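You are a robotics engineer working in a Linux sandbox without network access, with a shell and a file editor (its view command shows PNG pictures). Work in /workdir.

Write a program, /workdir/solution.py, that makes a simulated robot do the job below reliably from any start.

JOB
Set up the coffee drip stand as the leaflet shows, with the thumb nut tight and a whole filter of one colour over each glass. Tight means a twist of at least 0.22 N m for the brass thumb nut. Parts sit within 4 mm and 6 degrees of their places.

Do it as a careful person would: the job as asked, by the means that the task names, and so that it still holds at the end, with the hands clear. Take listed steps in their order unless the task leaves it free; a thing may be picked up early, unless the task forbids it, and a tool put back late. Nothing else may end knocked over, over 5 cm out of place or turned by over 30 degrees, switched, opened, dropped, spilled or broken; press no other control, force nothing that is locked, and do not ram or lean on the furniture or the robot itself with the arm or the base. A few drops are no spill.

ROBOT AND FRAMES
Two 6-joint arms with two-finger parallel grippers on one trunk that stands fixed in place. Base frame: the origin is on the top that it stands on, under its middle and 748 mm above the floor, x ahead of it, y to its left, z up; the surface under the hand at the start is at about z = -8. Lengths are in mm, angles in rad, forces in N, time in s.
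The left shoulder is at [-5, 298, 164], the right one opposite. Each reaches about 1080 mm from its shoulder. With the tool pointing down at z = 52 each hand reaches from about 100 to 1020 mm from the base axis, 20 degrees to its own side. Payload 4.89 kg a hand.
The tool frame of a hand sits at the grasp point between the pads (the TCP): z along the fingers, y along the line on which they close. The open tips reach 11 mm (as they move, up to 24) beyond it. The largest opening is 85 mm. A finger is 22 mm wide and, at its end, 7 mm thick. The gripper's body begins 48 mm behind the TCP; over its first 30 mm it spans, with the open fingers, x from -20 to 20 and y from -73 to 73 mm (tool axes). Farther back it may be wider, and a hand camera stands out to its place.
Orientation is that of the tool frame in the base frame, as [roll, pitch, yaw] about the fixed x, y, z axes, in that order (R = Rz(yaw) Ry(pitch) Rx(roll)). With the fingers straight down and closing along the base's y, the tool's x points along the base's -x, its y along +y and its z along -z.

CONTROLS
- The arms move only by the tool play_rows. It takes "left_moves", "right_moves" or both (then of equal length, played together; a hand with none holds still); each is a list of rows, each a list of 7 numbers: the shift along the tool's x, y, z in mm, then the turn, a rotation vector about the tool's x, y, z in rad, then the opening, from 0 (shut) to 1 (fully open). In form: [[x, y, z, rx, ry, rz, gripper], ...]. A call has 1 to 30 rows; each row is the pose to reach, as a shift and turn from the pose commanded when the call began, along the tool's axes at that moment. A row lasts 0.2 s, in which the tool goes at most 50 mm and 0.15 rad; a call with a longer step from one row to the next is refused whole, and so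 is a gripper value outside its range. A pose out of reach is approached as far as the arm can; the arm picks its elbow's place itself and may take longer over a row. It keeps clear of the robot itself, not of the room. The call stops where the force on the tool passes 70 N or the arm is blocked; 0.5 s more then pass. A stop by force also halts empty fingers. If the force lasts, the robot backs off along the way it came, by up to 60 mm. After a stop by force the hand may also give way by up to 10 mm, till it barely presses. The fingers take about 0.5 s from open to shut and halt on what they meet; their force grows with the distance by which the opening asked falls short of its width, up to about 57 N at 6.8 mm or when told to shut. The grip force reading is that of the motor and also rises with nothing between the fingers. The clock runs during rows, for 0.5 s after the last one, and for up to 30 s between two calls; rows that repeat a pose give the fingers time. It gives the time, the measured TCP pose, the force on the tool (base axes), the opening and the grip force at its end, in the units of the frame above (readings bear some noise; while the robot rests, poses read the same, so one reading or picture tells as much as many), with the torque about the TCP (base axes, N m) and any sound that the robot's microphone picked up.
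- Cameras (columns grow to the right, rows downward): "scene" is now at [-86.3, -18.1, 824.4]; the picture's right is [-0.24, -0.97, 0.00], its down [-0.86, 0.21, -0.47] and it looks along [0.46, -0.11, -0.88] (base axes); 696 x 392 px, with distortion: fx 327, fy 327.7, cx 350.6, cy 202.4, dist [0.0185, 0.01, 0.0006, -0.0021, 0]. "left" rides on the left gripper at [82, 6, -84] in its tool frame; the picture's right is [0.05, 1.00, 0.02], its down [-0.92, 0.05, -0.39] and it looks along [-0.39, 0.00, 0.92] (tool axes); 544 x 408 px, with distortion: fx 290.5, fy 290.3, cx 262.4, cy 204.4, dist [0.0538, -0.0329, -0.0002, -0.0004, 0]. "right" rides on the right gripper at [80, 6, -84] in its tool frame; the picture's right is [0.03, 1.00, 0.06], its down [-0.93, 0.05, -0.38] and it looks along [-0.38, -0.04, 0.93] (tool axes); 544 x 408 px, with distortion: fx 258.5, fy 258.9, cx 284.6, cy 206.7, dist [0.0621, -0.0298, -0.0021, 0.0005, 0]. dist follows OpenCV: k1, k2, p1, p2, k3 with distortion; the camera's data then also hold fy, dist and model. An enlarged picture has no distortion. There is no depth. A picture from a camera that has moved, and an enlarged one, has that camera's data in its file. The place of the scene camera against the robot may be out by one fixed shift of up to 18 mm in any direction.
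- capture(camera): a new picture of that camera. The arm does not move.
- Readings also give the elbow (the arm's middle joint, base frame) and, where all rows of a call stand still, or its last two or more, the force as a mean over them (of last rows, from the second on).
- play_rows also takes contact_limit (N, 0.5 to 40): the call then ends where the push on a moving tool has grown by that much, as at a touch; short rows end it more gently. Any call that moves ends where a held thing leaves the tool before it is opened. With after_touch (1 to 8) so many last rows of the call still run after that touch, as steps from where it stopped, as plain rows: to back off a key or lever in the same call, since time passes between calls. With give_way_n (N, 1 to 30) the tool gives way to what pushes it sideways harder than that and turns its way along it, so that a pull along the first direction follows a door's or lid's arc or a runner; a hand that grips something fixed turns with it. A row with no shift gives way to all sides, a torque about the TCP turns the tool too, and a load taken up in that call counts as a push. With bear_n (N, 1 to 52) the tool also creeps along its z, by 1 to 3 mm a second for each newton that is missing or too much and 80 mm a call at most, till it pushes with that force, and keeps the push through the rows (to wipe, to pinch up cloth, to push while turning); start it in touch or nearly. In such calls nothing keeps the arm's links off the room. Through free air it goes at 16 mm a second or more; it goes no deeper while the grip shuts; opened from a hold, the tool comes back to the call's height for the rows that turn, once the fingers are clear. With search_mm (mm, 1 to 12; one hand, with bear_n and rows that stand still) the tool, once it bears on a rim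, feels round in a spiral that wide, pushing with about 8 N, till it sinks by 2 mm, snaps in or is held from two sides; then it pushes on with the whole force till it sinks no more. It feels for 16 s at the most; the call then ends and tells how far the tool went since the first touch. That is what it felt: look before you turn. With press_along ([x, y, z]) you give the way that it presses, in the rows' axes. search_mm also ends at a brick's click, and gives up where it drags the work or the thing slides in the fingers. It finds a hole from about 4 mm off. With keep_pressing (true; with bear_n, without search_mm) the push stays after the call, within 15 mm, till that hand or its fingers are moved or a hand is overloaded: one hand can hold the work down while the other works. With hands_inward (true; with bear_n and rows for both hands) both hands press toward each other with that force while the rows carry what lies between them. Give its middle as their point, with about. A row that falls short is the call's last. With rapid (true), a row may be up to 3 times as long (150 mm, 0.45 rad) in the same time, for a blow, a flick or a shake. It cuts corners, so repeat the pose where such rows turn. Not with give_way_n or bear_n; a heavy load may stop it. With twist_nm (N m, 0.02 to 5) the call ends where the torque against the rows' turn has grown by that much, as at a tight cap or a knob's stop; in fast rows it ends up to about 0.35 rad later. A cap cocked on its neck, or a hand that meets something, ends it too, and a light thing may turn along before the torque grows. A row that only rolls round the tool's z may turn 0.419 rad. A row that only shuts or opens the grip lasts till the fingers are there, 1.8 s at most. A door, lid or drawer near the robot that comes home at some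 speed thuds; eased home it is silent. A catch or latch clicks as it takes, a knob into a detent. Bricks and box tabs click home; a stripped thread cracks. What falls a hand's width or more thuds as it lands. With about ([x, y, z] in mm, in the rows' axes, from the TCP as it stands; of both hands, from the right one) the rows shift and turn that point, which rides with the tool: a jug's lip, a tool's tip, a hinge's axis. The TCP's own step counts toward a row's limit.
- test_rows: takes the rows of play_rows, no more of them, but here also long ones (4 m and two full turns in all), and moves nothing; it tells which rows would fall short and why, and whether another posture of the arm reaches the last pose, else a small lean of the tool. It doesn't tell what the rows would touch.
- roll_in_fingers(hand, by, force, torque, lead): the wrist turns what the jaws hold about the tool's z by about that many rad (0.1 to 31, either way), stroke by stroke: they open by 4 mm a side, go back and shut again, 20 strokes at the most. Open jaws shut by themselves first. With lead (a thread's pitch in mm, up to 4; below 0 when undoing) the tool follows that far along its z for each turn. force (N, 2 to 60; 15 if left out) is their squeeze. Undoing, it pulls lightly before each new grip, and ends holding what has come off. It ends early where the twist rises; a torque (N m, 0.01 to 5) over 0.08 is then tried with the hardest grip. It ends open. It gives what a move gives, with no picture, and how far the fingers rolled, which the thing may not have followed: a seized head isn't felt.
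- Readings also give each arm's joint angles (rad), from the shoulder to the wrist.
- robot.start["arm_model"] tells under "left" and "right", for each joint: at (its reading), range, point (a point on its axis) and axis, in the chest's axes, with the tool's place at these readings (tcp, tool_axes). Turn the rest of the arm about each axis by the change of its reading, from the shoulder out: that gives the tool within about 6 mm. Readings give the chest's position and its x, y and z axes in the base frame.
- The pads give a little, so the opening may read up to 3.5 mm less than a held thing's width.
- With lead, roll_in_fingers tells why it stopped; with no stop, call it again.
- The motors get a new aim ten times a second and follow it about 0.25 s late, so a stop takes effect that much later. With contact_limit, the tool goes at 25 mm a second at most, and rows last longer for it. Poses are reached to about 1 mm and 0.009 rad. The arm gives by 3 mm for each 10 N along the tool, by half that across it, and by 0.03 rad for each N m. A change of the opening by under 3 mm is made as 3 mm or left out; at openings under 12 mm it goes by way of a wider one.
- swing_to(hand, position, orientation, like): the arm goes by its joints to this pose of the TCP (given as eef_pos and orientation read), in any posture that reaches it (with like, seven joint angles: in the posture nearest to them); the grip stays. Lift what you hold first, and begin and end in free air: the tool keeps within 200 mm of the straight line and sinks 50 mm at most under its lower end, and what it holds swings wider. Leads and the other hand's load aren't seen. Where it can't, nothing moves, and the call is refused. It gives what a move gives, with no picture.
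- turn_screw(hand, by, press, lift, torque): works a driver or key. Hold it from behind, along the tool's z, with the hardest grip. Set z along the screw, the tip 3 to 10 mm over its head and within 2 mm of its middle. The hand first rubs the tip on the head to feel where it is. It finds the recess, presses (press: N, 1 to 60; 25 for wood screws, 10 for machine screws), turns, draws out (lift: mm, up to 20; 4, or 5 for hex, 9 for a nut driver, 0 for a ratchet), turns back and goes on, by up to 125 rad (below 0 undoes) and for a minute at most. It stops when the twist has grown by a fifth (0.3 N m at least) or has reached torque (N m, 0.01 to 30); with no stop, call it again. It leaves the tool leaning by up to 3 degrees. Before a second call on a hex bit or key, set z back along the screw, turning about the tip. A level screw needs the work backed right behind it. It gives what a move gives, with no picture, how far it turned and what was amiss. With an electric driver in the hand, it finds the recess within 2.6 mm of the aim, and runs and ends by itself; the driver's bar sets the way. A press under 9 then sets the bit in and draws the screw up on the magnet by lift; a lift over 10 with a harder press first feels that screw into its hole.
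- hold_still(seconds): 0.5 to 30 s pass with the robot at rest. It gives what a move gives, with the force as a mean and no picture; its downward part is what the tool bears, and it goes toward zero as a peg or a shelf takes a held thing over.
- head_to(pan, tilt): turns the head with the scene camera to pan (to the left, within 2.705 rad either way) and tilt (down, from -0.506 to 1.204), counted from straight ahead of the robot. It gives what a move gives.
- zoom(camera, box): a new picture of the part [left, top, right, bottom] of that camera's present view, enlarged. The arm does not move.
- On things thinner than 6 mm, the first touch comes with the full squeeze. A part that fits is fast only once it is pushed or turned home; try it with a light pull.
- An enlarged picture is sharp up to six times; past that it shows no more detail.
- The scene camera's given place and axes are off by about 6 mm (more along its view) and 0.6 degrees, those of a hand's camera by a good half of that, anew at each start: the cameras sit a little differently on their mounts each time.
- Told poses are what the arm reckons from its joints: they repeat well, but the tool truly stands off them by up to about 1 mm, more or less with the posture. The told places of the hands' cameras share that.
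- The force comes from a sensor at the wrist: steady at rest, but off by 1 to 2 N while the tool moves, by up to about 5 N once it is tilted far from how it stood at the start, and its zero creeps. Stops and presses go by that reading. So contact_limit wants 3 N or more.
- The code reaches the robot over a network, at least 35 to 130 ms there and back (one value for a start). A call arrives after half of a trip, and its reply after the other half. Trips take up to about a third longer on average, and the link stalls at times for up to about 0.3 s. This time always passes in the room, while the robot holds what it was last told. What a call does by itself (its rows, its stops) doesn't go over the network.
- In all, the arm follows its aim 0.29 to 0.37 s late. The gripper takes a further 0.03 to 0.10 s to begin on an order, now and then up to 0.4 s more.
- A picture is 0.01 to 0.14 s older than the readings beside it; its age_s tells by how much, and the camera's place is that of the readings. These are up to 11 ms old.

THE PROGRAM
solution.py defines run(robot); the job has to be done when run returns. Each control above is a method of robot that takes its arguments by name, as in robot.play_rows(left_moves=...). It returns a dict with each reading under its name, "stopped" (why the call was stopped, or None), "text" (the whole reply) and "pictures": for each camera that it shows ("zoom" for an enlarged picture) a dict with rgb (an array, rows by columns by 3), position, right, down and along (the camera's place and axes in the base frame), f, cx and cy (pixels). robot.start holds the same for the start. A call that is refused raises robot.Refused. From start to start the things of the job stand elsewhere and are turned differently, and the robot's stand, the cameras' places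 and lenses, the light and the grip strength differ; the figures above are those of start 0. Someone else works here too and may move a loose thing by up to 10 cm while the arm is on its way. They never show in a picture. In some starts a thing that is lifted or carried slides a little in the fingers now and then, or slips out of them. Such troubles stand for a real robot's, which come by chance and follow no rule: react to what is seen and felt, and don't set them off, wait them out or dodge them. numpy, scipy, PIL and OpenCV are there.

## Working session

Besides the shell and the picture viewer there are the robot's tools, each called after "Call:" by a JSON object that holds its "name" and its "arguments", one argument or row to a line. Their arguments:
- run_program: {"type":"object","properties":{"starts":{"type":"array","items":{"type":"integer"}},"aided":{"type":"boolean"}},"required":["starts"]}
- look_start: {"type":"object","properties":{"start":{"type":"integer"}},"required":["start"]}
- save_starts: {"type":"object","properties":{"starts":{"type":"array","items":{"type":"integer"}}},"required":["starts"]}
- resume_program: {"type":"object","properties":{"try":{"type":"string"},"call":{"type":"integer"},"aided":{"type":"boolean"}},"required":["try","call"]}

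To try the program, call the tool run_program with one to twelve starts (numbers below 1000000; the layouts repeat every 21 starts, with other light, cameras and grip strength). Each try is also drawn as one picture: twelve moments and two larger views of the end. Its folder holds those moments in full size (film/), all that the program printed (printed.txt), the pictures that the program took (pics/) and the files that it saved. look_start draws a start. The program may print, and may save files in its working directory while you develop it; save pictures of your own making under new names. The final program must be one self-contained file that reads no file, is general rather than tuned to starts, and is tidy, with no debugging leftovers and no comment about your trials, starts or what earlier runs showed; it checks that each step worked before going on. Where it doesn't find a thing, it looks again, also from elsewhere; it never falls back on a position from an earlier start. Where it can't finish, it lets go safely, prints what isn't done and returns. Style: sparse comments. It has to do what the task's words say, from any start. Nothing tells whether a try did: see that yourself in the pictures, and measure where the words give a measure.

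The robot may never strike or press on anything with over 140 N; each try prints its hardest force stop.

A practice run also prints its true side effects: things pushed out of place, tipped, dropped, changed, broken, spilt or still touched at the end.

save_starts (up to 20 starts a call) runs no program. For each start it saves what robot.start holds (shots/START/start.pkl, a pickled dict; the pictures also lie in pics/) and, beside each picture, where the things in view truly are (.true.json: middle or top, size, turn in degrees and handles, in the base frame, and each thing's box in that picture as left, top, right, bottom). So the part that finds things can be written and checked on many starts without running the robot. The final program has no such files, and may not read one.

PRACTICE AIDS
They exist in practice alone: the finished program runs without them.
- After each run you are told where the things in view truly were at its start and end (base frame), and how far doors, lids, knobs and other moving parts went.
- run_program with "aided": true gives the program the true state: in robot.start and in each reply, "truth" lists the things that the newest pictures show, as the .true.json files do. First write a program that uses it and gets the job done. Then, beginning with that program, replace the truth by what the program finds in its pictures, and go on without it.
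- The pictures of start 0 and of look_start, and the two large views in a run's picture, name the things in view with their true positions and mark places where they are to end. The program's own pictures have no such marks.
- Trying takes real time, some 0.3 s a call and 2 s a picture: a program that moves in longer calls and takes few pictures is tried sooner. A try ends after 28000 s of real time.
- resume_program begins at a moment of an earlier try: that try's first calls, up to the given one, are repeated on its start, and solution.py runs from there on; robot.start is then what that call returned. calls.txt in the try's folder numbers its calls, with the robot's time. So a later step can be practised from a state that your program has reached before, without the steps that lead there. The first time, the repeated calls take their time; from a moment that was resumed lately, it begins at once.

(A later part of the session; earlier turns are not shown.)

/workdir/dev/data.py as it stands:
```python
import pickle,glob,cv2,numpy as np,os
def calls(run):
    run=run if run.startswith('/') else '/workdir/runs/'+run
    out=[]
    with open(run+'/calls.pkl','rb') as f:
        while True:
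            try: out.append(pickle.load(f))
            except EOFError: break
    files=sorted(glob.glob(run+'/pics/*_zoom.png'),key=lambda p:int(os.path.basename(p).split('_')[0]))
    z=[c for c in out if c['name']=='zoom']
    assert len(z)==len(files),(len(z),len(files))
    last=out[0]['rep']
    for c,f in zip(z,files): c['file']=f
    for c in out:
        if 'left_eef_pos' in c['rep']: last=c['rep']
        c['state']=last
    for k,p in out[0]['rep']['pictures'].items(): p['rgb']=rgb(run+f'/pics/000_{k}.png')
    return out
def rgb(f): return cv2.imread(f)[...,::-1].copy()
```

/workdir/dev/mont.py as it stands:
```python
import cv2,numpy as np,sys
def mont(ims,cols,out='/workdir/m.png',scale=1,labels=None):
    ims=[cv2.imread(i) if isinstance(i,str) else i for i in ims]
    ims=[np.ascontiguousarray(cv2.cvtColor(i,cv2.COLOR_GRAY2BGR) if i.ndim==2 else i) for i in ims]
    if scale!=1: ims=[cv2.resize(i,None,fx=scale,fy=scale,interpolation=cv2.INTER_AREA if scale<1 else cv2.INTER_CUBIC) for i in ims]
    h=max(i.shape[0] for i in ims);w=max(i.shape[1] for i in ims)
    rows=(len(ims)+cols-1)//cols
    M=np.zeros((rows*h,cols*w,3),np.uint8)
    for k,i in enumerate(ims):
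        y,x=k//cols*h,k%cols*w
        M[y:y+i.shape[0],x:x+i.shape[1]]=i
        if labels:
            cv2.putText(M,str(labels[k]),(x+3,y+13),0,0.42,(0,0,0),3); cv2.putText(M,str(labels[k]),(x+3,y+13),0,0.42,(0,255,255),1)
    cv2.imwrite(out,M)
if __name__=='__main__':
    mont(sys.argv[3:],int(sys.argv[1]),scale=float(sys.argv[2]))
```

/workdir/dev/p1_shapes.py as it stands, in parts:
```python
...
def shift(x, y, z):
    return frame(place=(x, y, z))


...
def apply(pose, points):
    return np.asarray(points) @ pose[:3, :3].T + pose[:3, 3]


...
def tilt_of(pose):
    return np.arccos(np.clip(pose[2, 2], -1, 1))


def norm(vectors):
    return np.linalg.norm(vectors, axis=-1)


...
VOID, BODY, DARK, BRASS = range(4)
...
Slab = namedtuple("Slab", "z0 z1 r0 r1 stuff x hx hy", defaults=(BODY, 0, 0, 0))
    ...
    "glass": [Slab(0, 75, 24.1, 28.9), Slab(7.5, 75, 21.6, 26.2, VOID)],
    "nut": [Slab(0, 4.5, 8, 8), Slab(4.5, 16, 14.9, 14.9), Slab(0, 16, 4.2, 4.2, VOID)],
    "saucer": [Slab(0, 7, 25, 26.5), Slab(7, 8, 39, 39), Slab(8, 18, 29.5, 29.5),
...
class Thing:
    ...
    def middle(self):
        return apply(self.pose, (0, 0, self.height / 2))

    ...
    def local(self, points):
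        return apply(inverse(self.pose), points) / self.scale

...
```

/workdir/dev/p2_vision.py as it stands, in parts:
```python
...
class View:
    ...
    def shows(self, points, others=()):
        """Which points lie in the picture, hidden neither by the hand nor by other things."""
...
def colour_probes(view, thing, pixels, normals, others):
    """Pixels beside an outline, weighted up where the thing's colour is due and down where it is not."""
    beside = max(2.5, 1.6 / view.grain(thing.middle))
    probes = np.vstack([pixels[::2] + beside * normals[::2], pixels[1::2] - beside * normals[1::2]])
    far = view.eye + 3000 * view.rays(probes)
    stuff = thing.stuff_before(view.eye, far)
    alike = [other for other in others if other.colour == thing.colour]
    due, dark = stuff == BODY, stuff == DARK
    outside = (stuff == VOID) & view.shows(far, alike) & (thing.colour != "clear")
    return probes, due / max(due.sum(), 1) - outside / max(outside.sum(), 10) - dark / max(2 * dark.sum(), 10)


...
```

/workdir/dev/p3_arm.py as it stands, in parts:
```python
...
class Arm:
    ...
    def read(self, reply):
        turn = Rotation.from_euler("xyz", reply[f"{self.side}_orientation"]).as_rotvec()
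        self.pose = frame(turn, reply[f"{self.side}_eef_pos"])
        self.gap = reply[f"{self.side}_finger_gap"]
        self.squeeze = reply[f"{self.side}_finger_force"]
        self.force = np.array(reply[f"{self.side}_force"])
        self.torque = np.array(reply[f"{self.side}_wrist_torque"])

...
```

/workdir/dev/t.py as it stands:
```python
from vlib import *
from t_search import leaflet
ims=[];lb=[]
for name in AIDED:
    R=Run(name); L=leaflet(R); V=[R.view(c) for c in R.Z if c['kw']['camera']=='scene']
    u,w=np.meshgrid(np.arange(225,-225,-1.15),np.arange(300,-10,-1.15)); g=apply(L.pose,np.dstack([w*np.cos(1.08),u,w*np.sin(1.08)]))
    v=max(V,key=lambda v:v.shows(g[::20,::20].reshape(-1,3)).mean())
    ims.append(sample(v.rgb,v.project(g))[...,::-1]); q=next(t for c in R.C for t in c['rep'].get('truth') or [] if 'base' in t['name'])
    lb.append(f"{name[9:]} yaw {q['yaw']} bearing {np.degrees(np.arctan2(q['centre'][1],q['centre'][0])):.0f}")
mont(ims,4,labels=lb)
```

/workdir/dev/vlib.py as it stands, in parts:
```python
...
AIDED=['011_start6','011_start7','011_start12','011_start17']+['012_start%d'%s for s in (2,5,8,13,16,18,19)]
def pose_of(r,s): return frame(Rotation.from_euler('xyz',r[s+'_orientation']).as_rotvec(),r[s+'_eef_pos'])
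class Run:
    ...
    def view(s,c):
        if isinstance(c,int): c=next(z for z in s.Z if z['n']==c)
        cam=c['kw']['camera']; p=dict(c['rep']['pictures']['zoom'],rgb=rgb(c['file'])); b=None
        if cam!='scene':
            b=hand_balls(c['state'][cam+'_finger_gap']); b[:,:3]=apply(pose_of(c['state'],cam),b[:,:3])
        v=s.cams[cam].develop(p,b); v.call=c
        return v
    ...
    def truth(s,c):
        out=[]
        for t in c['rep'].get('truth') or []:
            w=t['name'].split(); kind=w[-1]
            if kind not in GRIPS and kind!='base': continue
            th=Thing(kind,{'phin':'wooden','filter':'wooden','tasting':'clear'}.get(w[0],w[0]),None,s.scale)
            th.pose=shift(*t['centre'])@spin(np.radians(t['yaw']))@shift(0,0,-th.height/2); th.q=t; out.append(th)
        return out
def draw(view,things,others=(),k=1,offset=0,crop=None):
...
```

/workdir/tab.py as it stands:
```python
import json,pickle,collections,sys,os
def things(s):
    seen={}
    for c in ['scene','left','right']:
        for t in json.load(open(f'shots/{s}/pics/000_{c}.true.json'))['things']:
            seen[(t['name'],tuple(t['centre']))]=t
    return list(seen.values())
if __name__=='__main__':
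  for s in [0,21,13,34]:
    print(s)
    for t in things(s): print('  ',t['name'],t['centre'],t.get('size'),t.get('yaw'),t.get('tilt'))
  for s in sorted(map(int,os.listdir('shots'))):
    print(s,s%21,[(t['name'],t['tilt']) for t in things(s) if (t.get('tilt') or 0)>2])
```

```bash
cd /workdir/dev; cat > t_place.py <<'E'
from vlib import *
HELD=(3,3,3,.08,.08,.05,1e-5)
ims=[];lb=[]
rows={}
for name in sys.argv[2:] or AIDED:
    R=Run(name); placed=[]; seen=[]
    Z=[c for c in R.Z if c['tag'].startswith('place') and 'place' in c['stack']]
    base=R.base
    for a,b in zip(Z[:-1],Z[1:]):
        if a['tag']!=b['tag'] or b['n']-a['n']>8: continue
        col,kind=a['tag'].split()[1:]; cam=a['kw']['camera']; tool=pose_of(a['state'],cam)
        va,vb=R.view(a),R.view(b); Ta,Tb=R.truth(a),R.truth(b)
        try:
            held=min([t for t in Ta if str(t)==f'{col} {kind}'],key=lambda t:norm(t.middle-tool[:3,3]))
            end=min([t for t in Tb if str(t)==f'{col} {kind}'],key=lambda t:norm(t.middle-tool[:3,3]))
        except ValueError: print('no truth',name,a['tag']); continue
        base=next((t for t in Ta+Tb if t.kind=='base'),base)
        placed=[min([t for t in Ta if str(t)==str(p) and norm(t.middle-p.middle)<30]+[p],key=lambda t:t is p) for p in placed]
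        sk={'glass':'base','bridge':'base','nut':'bridge','saucer':'bridge','chamber':'saucer'}.get(kind,'chamber')
        stand=[base]+placed
        sup=next((t for t in stand if t.kind==sk and (t.colour==col or sk in('base','bridge'))),None)
        if sup is None: continue
        s1,h=fit(held.at(shift(1,-1,1)@held.pose),[va],HELD)
        o=[t for t in stand if t is not sup]+[h]
        s2,u=fit(sup.at(shift(1.5,1.5,0)@sup.pose),[va],SLIDING,o)
        s3,e=fit(end.at(shift(-1,1,0)@end.pose),[vb],LOOSE,stand)
        at=sup.local(end.middle)*sup.scale
        r=[s1,norm((h.pose-held.pose)[:2,3]),(h.pose-held.pose)[2,3],np.degrees(tilt_of(h.pose))-held.q['tilt'],s2,norm((apply(u.pose,at)-end.middle)[:2]),norm((h.middle-held.middle-apply(u.pose,at)+end.middle)[:2]),s3,norm((e.middle-end.middle)[:2]),(e.middle-end.middle)[2],np.degrees(tilt_of(e.pose))-end.q['tilt']]
        if held.q['tilt']<4 and end.q['tilt']<4: rows.setdefault(kind,[]).append(r)
        if kind==sys.argv[1]:
            ims+=[draw(va,[h,u],o),draw(vb,[e],stand)]; lb+=[f'{name[9:]} {np.array(r[:7])}',str(np.array(r[7:]))]
        if norm(end.middle[:2]-base.middle[:2])<100: placed.append(end)
print('held: score xy z tilt | sup: score xy rel | end: score xy z tilt')
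for k,r in rows.items():
    print(k,len(r)); print(np.percentile(r,[0,50,100],axis=0))
if ims: mont(ims[:12],4,labels=lb,scale=.7)
E
python3 t_place.py press
```

```text
held: score xy z tilt | sup: score xy rel | end: score xy z tilt
glass 16
[[ 0.53  0.12 -1.54  0.13  0.57  0.41  0.29  0.81  0.08 -2.04  0.05]
 [ 0.75  0.82 -0.6   0.65  0.69  0.76  0.94  0.85  0.6  -0.95  0.12]
 [ 0.84  3.8   1.33  2.4   0.84  1.59  3.21  0.89  1.22 -0.09  0.29]]
bridge 9
[[ 0.71  0.36 -0.87 -0.05  0.39  0.46  0.17  0.68  0.2  -1.22  0.19]
 [ 0.76  0.4  -0.06  0.44  0.72  0.73  0.9   0.79  0.64 -0.43  0.33]
 [ 0.83  0.89  1.01  0.5   0.75  2.05  1.44  0.86  1.32  0.45  0.55]]
nut 8
[[ 0.68  0.84 -2.15 -0.52  0.71  0.3   0.32  0.68  0.1  -2.23  1.02]
 [ 0.86  1.18 -1.88  0.9   0.78  0.73  1.6   0.94  0.71 -1.57  3.83]
 [ 0.89  1.99 -0.82  1.86  0.85  1.15  1.87  0.95  0.82 -0.77  5.1 ]]
saucer 16
[[ 0.66  0.24 -1.34 -0.71  0.48  0.09  0.13  0.73  0.2  -0.46  0.12]
 [ 0.78  0.67 -0.57  0.34  0.76  0.67  0.58  0.8   0.56 -0.13  0.4 ]
 [ 0.83  1.33  0.33  1.66  0.88  1.37  1.36  0.84  0.95  0.54  1.01]]
chamber 16
[[ 0.51  0.26 -1.38  0.09  0.75  0.13  0.15  0.44  0.02 -0.51  0.14]
 [ 0.73  0.74 -0.82  0.36  0.82  0.62  0.86  0.76  0.76  0.2   0.59]
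 [ 0.82  1.49  2.1   3.5   0.85  1.42  2.03  0.86  5.79  3.36  4.08]]
press 15
[[ 0.81  0.06 -2.08  0.07  0.34  0.24  0.57  0.    0.31  0.    0.  ]
 [ 0.9   0.96 -0.83  0.76  0.65  1.04  1.34  0.91  0.7   0.63  0.4 ]
 [ 0.92  1.87  0.13  1.43  0.77  4.59  3.74  0.94  1.51  2.65  3.25]]
lid 15
[[ 0.49  0.1  -1.66 -0.11  0.06  0.08  0.46  0.66  0.07 -2.68  0.1 ]
 [ 0.84  0.53 -1.13  0.27  0.17  3.83  3.81  0.88  0.92 -0.46  0.25]
 [ 0.89  1.14  0.2   1.42  0.61  7.64  6.69  0.95  1.46  7.65  3.35]]
```

```bash
cd /workdir/dev; python3 t_place.py lid 011_start7 012_start5 012_start16 >/dev/null
```

```text
(no output)
```

View /workdir/m.png

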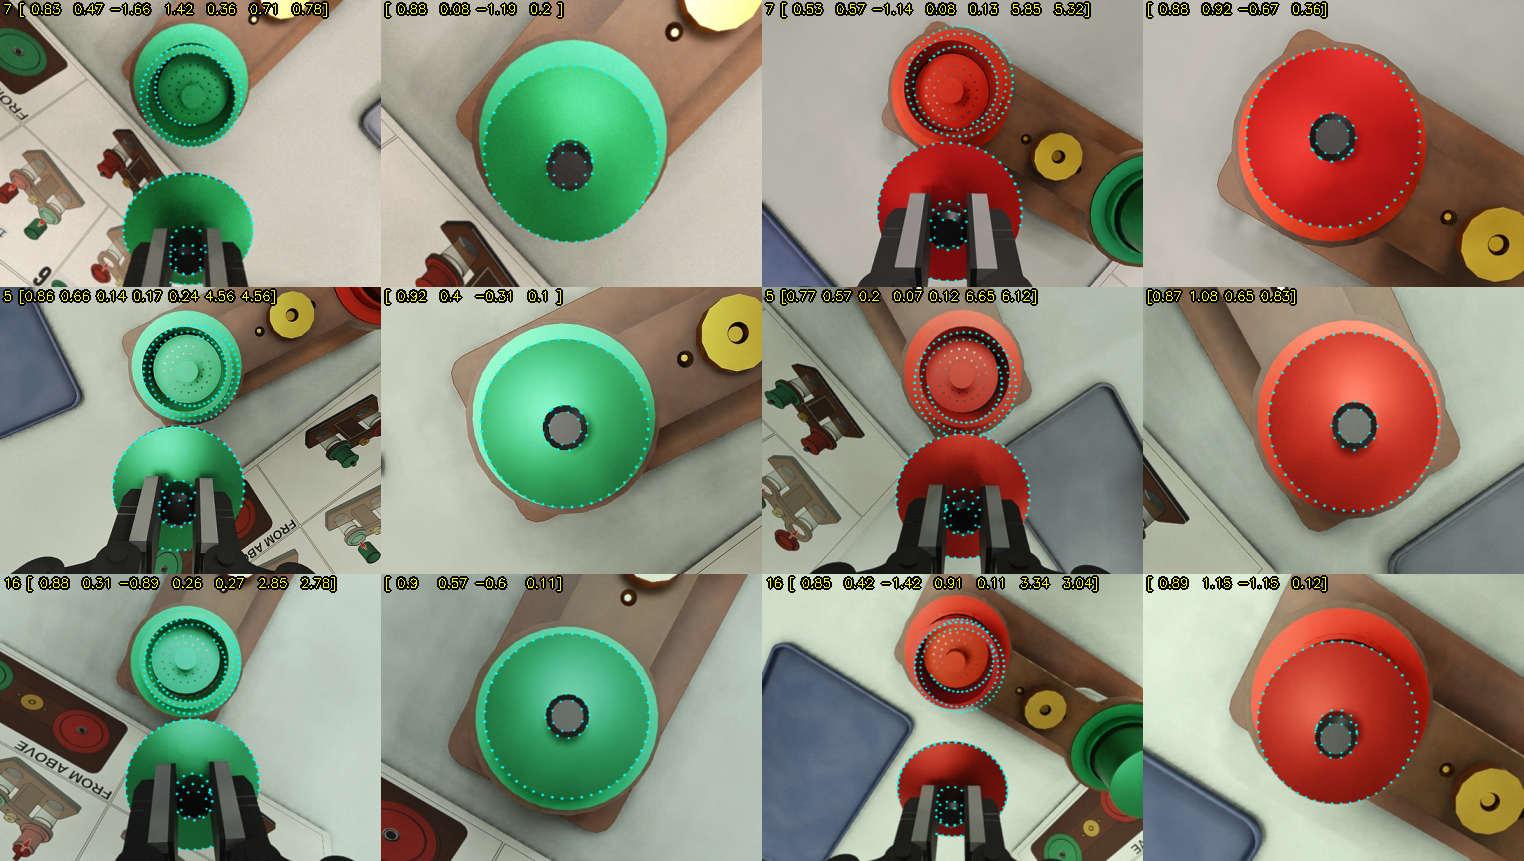

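```bash
cd /workdir/dev; python3 - <<'E'
import re
s=open('p2_vision.py').read()
old=s[s.index("    alike = [other"):s.index("    return probes, due")]
new='''    plain = view.shows(far, [other for other in others if other.colour == thing.colour])
    due, dark = stuff == BODY, (stuff == DARK) & plain
    outside = (stuff == VOID) & plain & (thing.colour != "clear")
'''
open('p2_vision.py','w').write(s.replace(old,new))
s=open('p1_shapes.py').read().replace("Slab(4.5, 16, 14.9, 14.9)","Slab(4.5, 16, 14.7, 14.7)")
open('p1_shapes.py','w').write(s)
E
python3 t_place.py none | grep -A3 -E "^(nut|press|lid)"; cd ../runs; for d in 011* 012*; do cat $d/out.txt $d/printed.txt 2>/dev/null | grep -E "brass nut|wooden bridge" | grep -o -E "(nut|bridge)|err .*" | tr '\n' ' '; echo; done; grep -h -i -E "search|felt|sank|drag" 00[4-9]*/printed.txt 010*/printed.txt | cut -c1-420 | head -8
```

```text
nut 8
[[ 0.74  0.56 -1.4  -0.25  0.71  0.3   0.19  0.54  0.33 -0.24  0.5 ]
 [ 0.86  0.78 -0.66  1.21  0.78  0.73  1.04  0.94  0.6   0.43  4.  ]
 [ 0.89  1.39  0.14  1.79  0.85  1.14  1.32  0.95  1.03  1.41  6.77]]
--
press 15
[[ 0.81  0.06 -2.08  0.07  0.34  0.24  0.57  0.    0.31  0.    0.  ]
 [ 0.9   0.96 -0.83  0.76  0.41  2.53  2.78  0.91  0.7   0.63  0.4 ]
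 [ 0.92  1.87  0.13  1.43  0.77  5.81  4.94  0.94  1.51  2.65  3.25]]
lid 15
[[ 0.48  0.1  -1.66 -0.11  0.37  0.08  0.46  0.66  0.07 -2.68  0.1 ]
 [ 0.84  0.53 -1.13  0.27  0.42  3.83  3.81  0.88  0.92 -0.46  0.25]
 [ 0.89  1.14  0.2   1.42  0.81  7.64  6.69  0.95  1.46  7.65  3.35]]
bridge err [-0.5 -0.4] touch 11.8 => [ 1.   0.  -0.1] 0 nut err [-0.5 -0.1] touch 3.0 => [0.  0.  0.7] 0 

bridge bridge bridge nut err [0.2 0. ] touch -1.5 => [ 0.   0.  -1.4] 0 
bridge err [0.1 0.1] touch -0.1 => [1.  0.  0.8] 0 nut err [-0.4  0.1] touch 3.4 => [0.  0.  0.6] 0 
bridge err [0.1 0.6 0.2 0.6] touch 1.1 => [ 0.   0.  -0.5] 0 nut err [-0.   0.5 -0.   0.5] touch -0.4 => [ 0.   0.  -0.7] 0 

bridge err [0.2 0.4 0.1 0.5] touch 10.9 => [ 0.   0.  -0.2] 0 nut err [-1.2  0.2 -1.2  0.3] touch 1.1 => [0.  0.  1.1] 0 
bridge err [0.4 0.3 0.2 0.3] touch 11.3 => [ 0.   0.  -0.4] 0 nut nut nut nut err [0.3 0.5 0.1 0.4] touch -1.1 => [ 0.   0.  -1.1] 0 
bridge err [ 0.2 -0.2  0.1 -0.1] touch 11.7 => [0.  1.  0.4] 0 nut err [2.5 0.5 2.5 0.5] touch 3.2 => [ 9.   0.  -2.9] 63 
bridge err [-0.   0.2  0.1  0.3] touch 11.9 => [0.  0.  0.4] 0 nut err [-0.2 -0.  -0.1 -0. ] touch -0.2 => [0.  0.  0.7] 0 
bridge err [-1.2 -0.3 -1.4 -0.3] touch 11.8 => [0.  0.  0.2] 0 nut err [-0.5 -0.1 -0.4 -0.1] touch 1.1 => [0.  0.  0.4] 0 
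bridge bridge bridge err [-0.1 -0.5 -0.3 -0.4] touch 0.3 => [ 0.  -1.  -0.1] 0 nut err [-0.4  0.1 -0.3  0.2] touch -0.4 => [ 0.   0.  -0.3] 0 
bri search 54.1 [444.2, -149.8, 134.4] 47.3 21.8 [2.2, -2.7, 7.7] [-0.41, 0.08, 0.09]  {'the left tool went since the first touch': [-1.8, 4.0, -0.9]}
nut search 100.7 [445.6, -151.0, 149.2] 28.3 0.0 [-4.1, -2.4, 9.7] [0.07, 0.03, 0.04]  {'the right tool went since the first touch': [-1.2, 3.0, 0.0]}
```

```bash
cd /workdir/dev; sed 's/^        if kind==sys.argv\[1\]:/        if kind in("lid","press"):\n            m=match(sup,va,6,o); pl=va.coarsened(sup.middle,1.3); tr=pl.trace(sup,pl.outline(sup,o)); pr,sh=colour_probes(pl,sup,tr[1],tr[2],o); print(kind,len(tr[1]),round(m.score,2),m.thing.middle-sup.middle,round(match(sup,va,0,o).score,2),(sh>0).sum(),(sh<0).sum(),fit(sup,[va],SLIDING,o,0).thing.middle-sup.middle,round(fit(sup,[va],SLIDING,o,0).score,2),u.middle-sup.middle,round(s2,2))\n        if kind==sys.argv[1]:/' t_place.py > t.py; python3 t.py none 011_start7 012_start5 | head -8
```

```text
press 195 0.8 [3.01 1.44 0.  ] 0.69 101 22 [ 0.7  -0.36 -0.04] 0.67 [ 0.7  -0.36 -0.04] 0.67
press 213 0.84 [ 2.43 -1.68  0.  ] 0.81 122 13 [ 0.43 -0.1   0.13] 0.76 [2.93 2.46 0.03] 0.4
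lid 171 0.9 [3.34 1.64 0.  ] 0.74 81 26 [ 0.71  0.06 -0.11] 0.75 [ 0.71  0.07 -0.11] 0.75
lid 215 0.81 [-4.1   2.62  0.  ] 0.7 106 15 [0.35 0.2  0.11] 0.7 [ 1.86  5.54 -0.06] 0.4
press 198 0.8 [2.94 0.93 0.  ] 0.65 108 18 [-0.06  1.01  0.11] 0.65 [3.97 0.66 0.12] 0.34
press 194 0.88 [ 3.13 -0.67  0.  ] 0.77 96 22 [ 0.43 -0.53  0.24] 0.81 [ 3.34  2.08 -0.01] 0.41
lid 196 0.75 [ 0.8  -0.41  0.  ] 0.63 120 7 [-0.14  0.19  0.09] 0.66 [ 3.73  2.62 -0.01] 0.44
lid 206 0.79 [-3.71  3.82  0.  ] 0.65 108 24 [1.04 0.19 0.13] 0.65 [ 3.52  5.65 -0.05] 0.37
```

```bash
cd /workdir/runs; for d in 012_start2 012_start5 012_start16; do echo $d; grep -E "stroke|tight" $d/out.txt | cut -c1-190; done; grep -m3 "twist" 012_start2/log.txt | cut -c1-420; cat ../dev/cal_all.py | head -30; cd ..; python3 - <<'E'
from tab import things
for s in (13,34,15):
    print(s,[(t['name'][-12:],[int(v) for v in t['centre']],t.get('tilt')) for t in things(s) if t.get('tilt',0)>2 or 'base' in t['name'] or 'bridge' in t['name']])
E
```

```text
012_start2
  stroke 5.4 [402.8  68.8 153.7] [-5.9  6.   3.1] 0.02 [404.0, 68.0, 135.0] -161.0 169.0 
  stroke 5.4 [402.9  68.9 153.7] [-4.9  5.7  2.6] 0.04 [404.0, 68.0, 135.0] -161.0 169.0 
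  stroke 4.42 [403.6  68.2 153.1] [-2.3  2.2 -0.4] 0.0 [404.0, 68.0, 135.0] -161.0 169.0 stopped in row 15 (left hand): the held thing left the tool;
  tight [-3.3  2.5 14.2] 0.01 47.0 169.0 None
  tight [-3.7  3.2 16.7] 0.03 38.0 169.0 None
  tight [-6.6  3.  14.7] 0.02 29.0 169.0 None
  tight [-7.3  3.2 14.7] 0.03 19.0 169.0 None
  tight [-7.   2.5 15.4] 0.05 10.0 169.0 None
012_start5
  stroke 5.4 [383.3 132.7 157.2] [-0.3 -0.6  3.3] 0.02 [383.0, 133.0, 138.0] 8.0 -90.0 
  stroke 5.41 [382.8 133.1 157.1] [ 0.5 -0.3  3.1] 0.03 [383.0, 133.0, 138.0] 8.0 -90.0 
  stroke 5.41 [382.7 133.1 156.8] [-4.   0.6  4.3] 0.02 [383.0, 133.0, 138.0] 8.0 -90.0 
  stroke 5.41 [382.8 133.2 157.5] [-0.1  0.4  4.1] 0.02 [383.0, 133.0, 138.0] 8.0 -90.0 
  stroke 5.41 [383.1 132.9 157. ] [ 0.1 -0.2  3.6] 0.02 [383.0, 133.0, 138.0] 8.0 -90.0 
  stroke 5.4 [382.8 133.  157.5] [ 0.  -0.8  3.4] 0.01 [383.0, 133.0, 138.0] 8.0 -90.0 
  stroke 5.4 [383.2 132.9 156.4] [-3.8  0.7  3.5] 0.02 [383.0, 133.0, 138.0] 8.0 -90.0 
  stroke 5.4 [382.3 132.9 156.9] [-0.2  0.8  2.8] 0.03 [383.0, 133.0, 138.0] 8.0 -90.0 
  stroke 1.95 [382.7 133.  156.9] [0.9 0.5 0.5] -0.32 [383.0, 133.0, 138.0] 8.0 -90.0 stopped in row 8 (left hand): the torque grew by the amount 
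  tight [-3.1  1.  13.5] 0.31 -56.0 -90.0 None
  tight [-3.4 -0.1 13. ] 0.52 -63.0 -90.0 None
012_start16
  stroke 5.4 [ 457.8 -136.7  146.6] [-3.8 -2.   5.1] 0.01 [459.0, -136.0, 127.0] -137.0 12.0 
  stroke 5.4 [ 457.9 -136.3  146.9] [-3.5 -2.   2.6] 0.01 [459.0, -136.0, 127.0] -137.0 12.0 
  stroke 5.4 [ 457.6 -136.2  146.2] [-3.9 -1.7  2.6] 0.01 [459.0, -136.0, 127.0] -137.0 12.0 
  stroke 5.4 [ 458.5 -136.9  146.6] [-5.   0.9  5. ] 0.02 [459.0, -136.0, 127.0] -137.0 12.0 
  stroke 5.4 [ 458.3 -136.3  146.7] [-3.4 -3.6  3.2] 0.02 [459.0, -136.0, 127.0] -137.0 12.0 
  stroke 5.41 [ 458.2 -136.6  146.2] [-3.7 -2.4  2.5] 0.01 [459.0, -136.0, 127.0] -137.0 12.0 
  stroke 5.41 [ 458.4 -136.7  147.1] [-4.5  0.2  3.2] 0.01 [459.0, -136.0, 127.0] -137.0 12.0 
  stroke 5.41 [ 457.8 -136.1  146.4] [-4.  -2.5  2.5] 0.0 [459.0, -136.0, 127.0] -137.0 12.0 
  stroke 2.09 [ 459.  -136.5  146.5] [-0.6 -0.7 -0.2] -0.28 [459.0, -136.0, 127.0] -137.0 12.0 stopped in row 8 (left hand): the torque grew by the amount 
  tight [-4.5  4.  16.2] 0.45 98.0 12.0 None
132 t=208.4 real=202 play_rows screw [screw] {'left_moves': 16, 'bear_n': 4, 'twist_nm': 0.15} [402.8, 68.8, 153.7] gap 28.1 sq 21.4 F[-5.9, 6.0, 3.1] T[-0.14, -0.13, 0.02] 
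137 t=219.9 real=218 play_rows screw [screw] {'left_moves': 16, 'bear_n': 4, 'twist_nm': 0.15} [402.9, 68.9, 153.7] gap 28.1 sq 19.6 F[-4.9, 5.7, 2.6] T[-0.05, -0.02, 0.04] 
142 t=231.2 real=233 play_rows screw [screw] {'left_moves': 16, 'bear_n': 4, 'twist_nm': 0.15} [403.6, 68.2, 153.1] gap 30.0 sq 23.6 F[-2.3, 2.2, -0.4] T[-0.06, 0.04, 0.0] {'stopped': 'stopped in row 15 (left hand): the held thing left the tool; the commanded pose is now the measured one'}
from vlib import *
for name in sys.argv[1:] or AIDED:
    R=Run(name); cams=[R.cams['left'],R.cams['right']]
    for c in cams: c.correction=np.eye(4)
    R.views('survey'); V=R.views('calib')[3*(name=='012_start19'):]
    T=next(t for t in R.truth(V[0].call) if t.kind=='base'); T.scale=T.q['size'][0]/260
    t0=time.time(); sc,b=fit(T,V,UNMEASURED,reach=15,cameras=cams); vs,off,scs=fit.last
    print(name,len(V),f'{time.time()-t0:.1f}s sc {sc:.2f} min {min(scs):.2f} s {b.scale:.4f} true {T.scale:.4f} d',b.middle-T.q['centre'],'z',b.pose[2,3].round(1),T.q['foot_top_z'][0],'off rms',norm(off).mean().round(2),*[np.r_[c.correction[:3,3],1000*turn_of(c.correction)].round(1) for c in cams])
    pickle.dump(dict(scale=b.scale,base=b.pose,left=cams[0].correction,right=cams[1].correction,leftw=cams[0].table_colours[-4000:],rightw=cams[1].table_colours[-4000:]),open(f'cal/{name}.pkl','wb'))
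mont([draw(v,[b],offset=o,k=1.4) for v,o in list(zip(vs,off))[1:5]],2)
13 [('n stand base', [392, 225, 64], 0), ('ilter bridge', [224, 261, 0], 0), ('asting glass', [284, 673, 29], 81), ('d phin press', [462, 539, 7], 123)]
34 [('n stand base', [392, 225, 64], 0), ('ilter bridge', [224, 261, 0], 0), ('red phin lid', [183, 561, 18], 3)]
15 [('n stand base', [390, 140, 72], 0), ('ilter bridge', [207, 152, 6], 0)]
```

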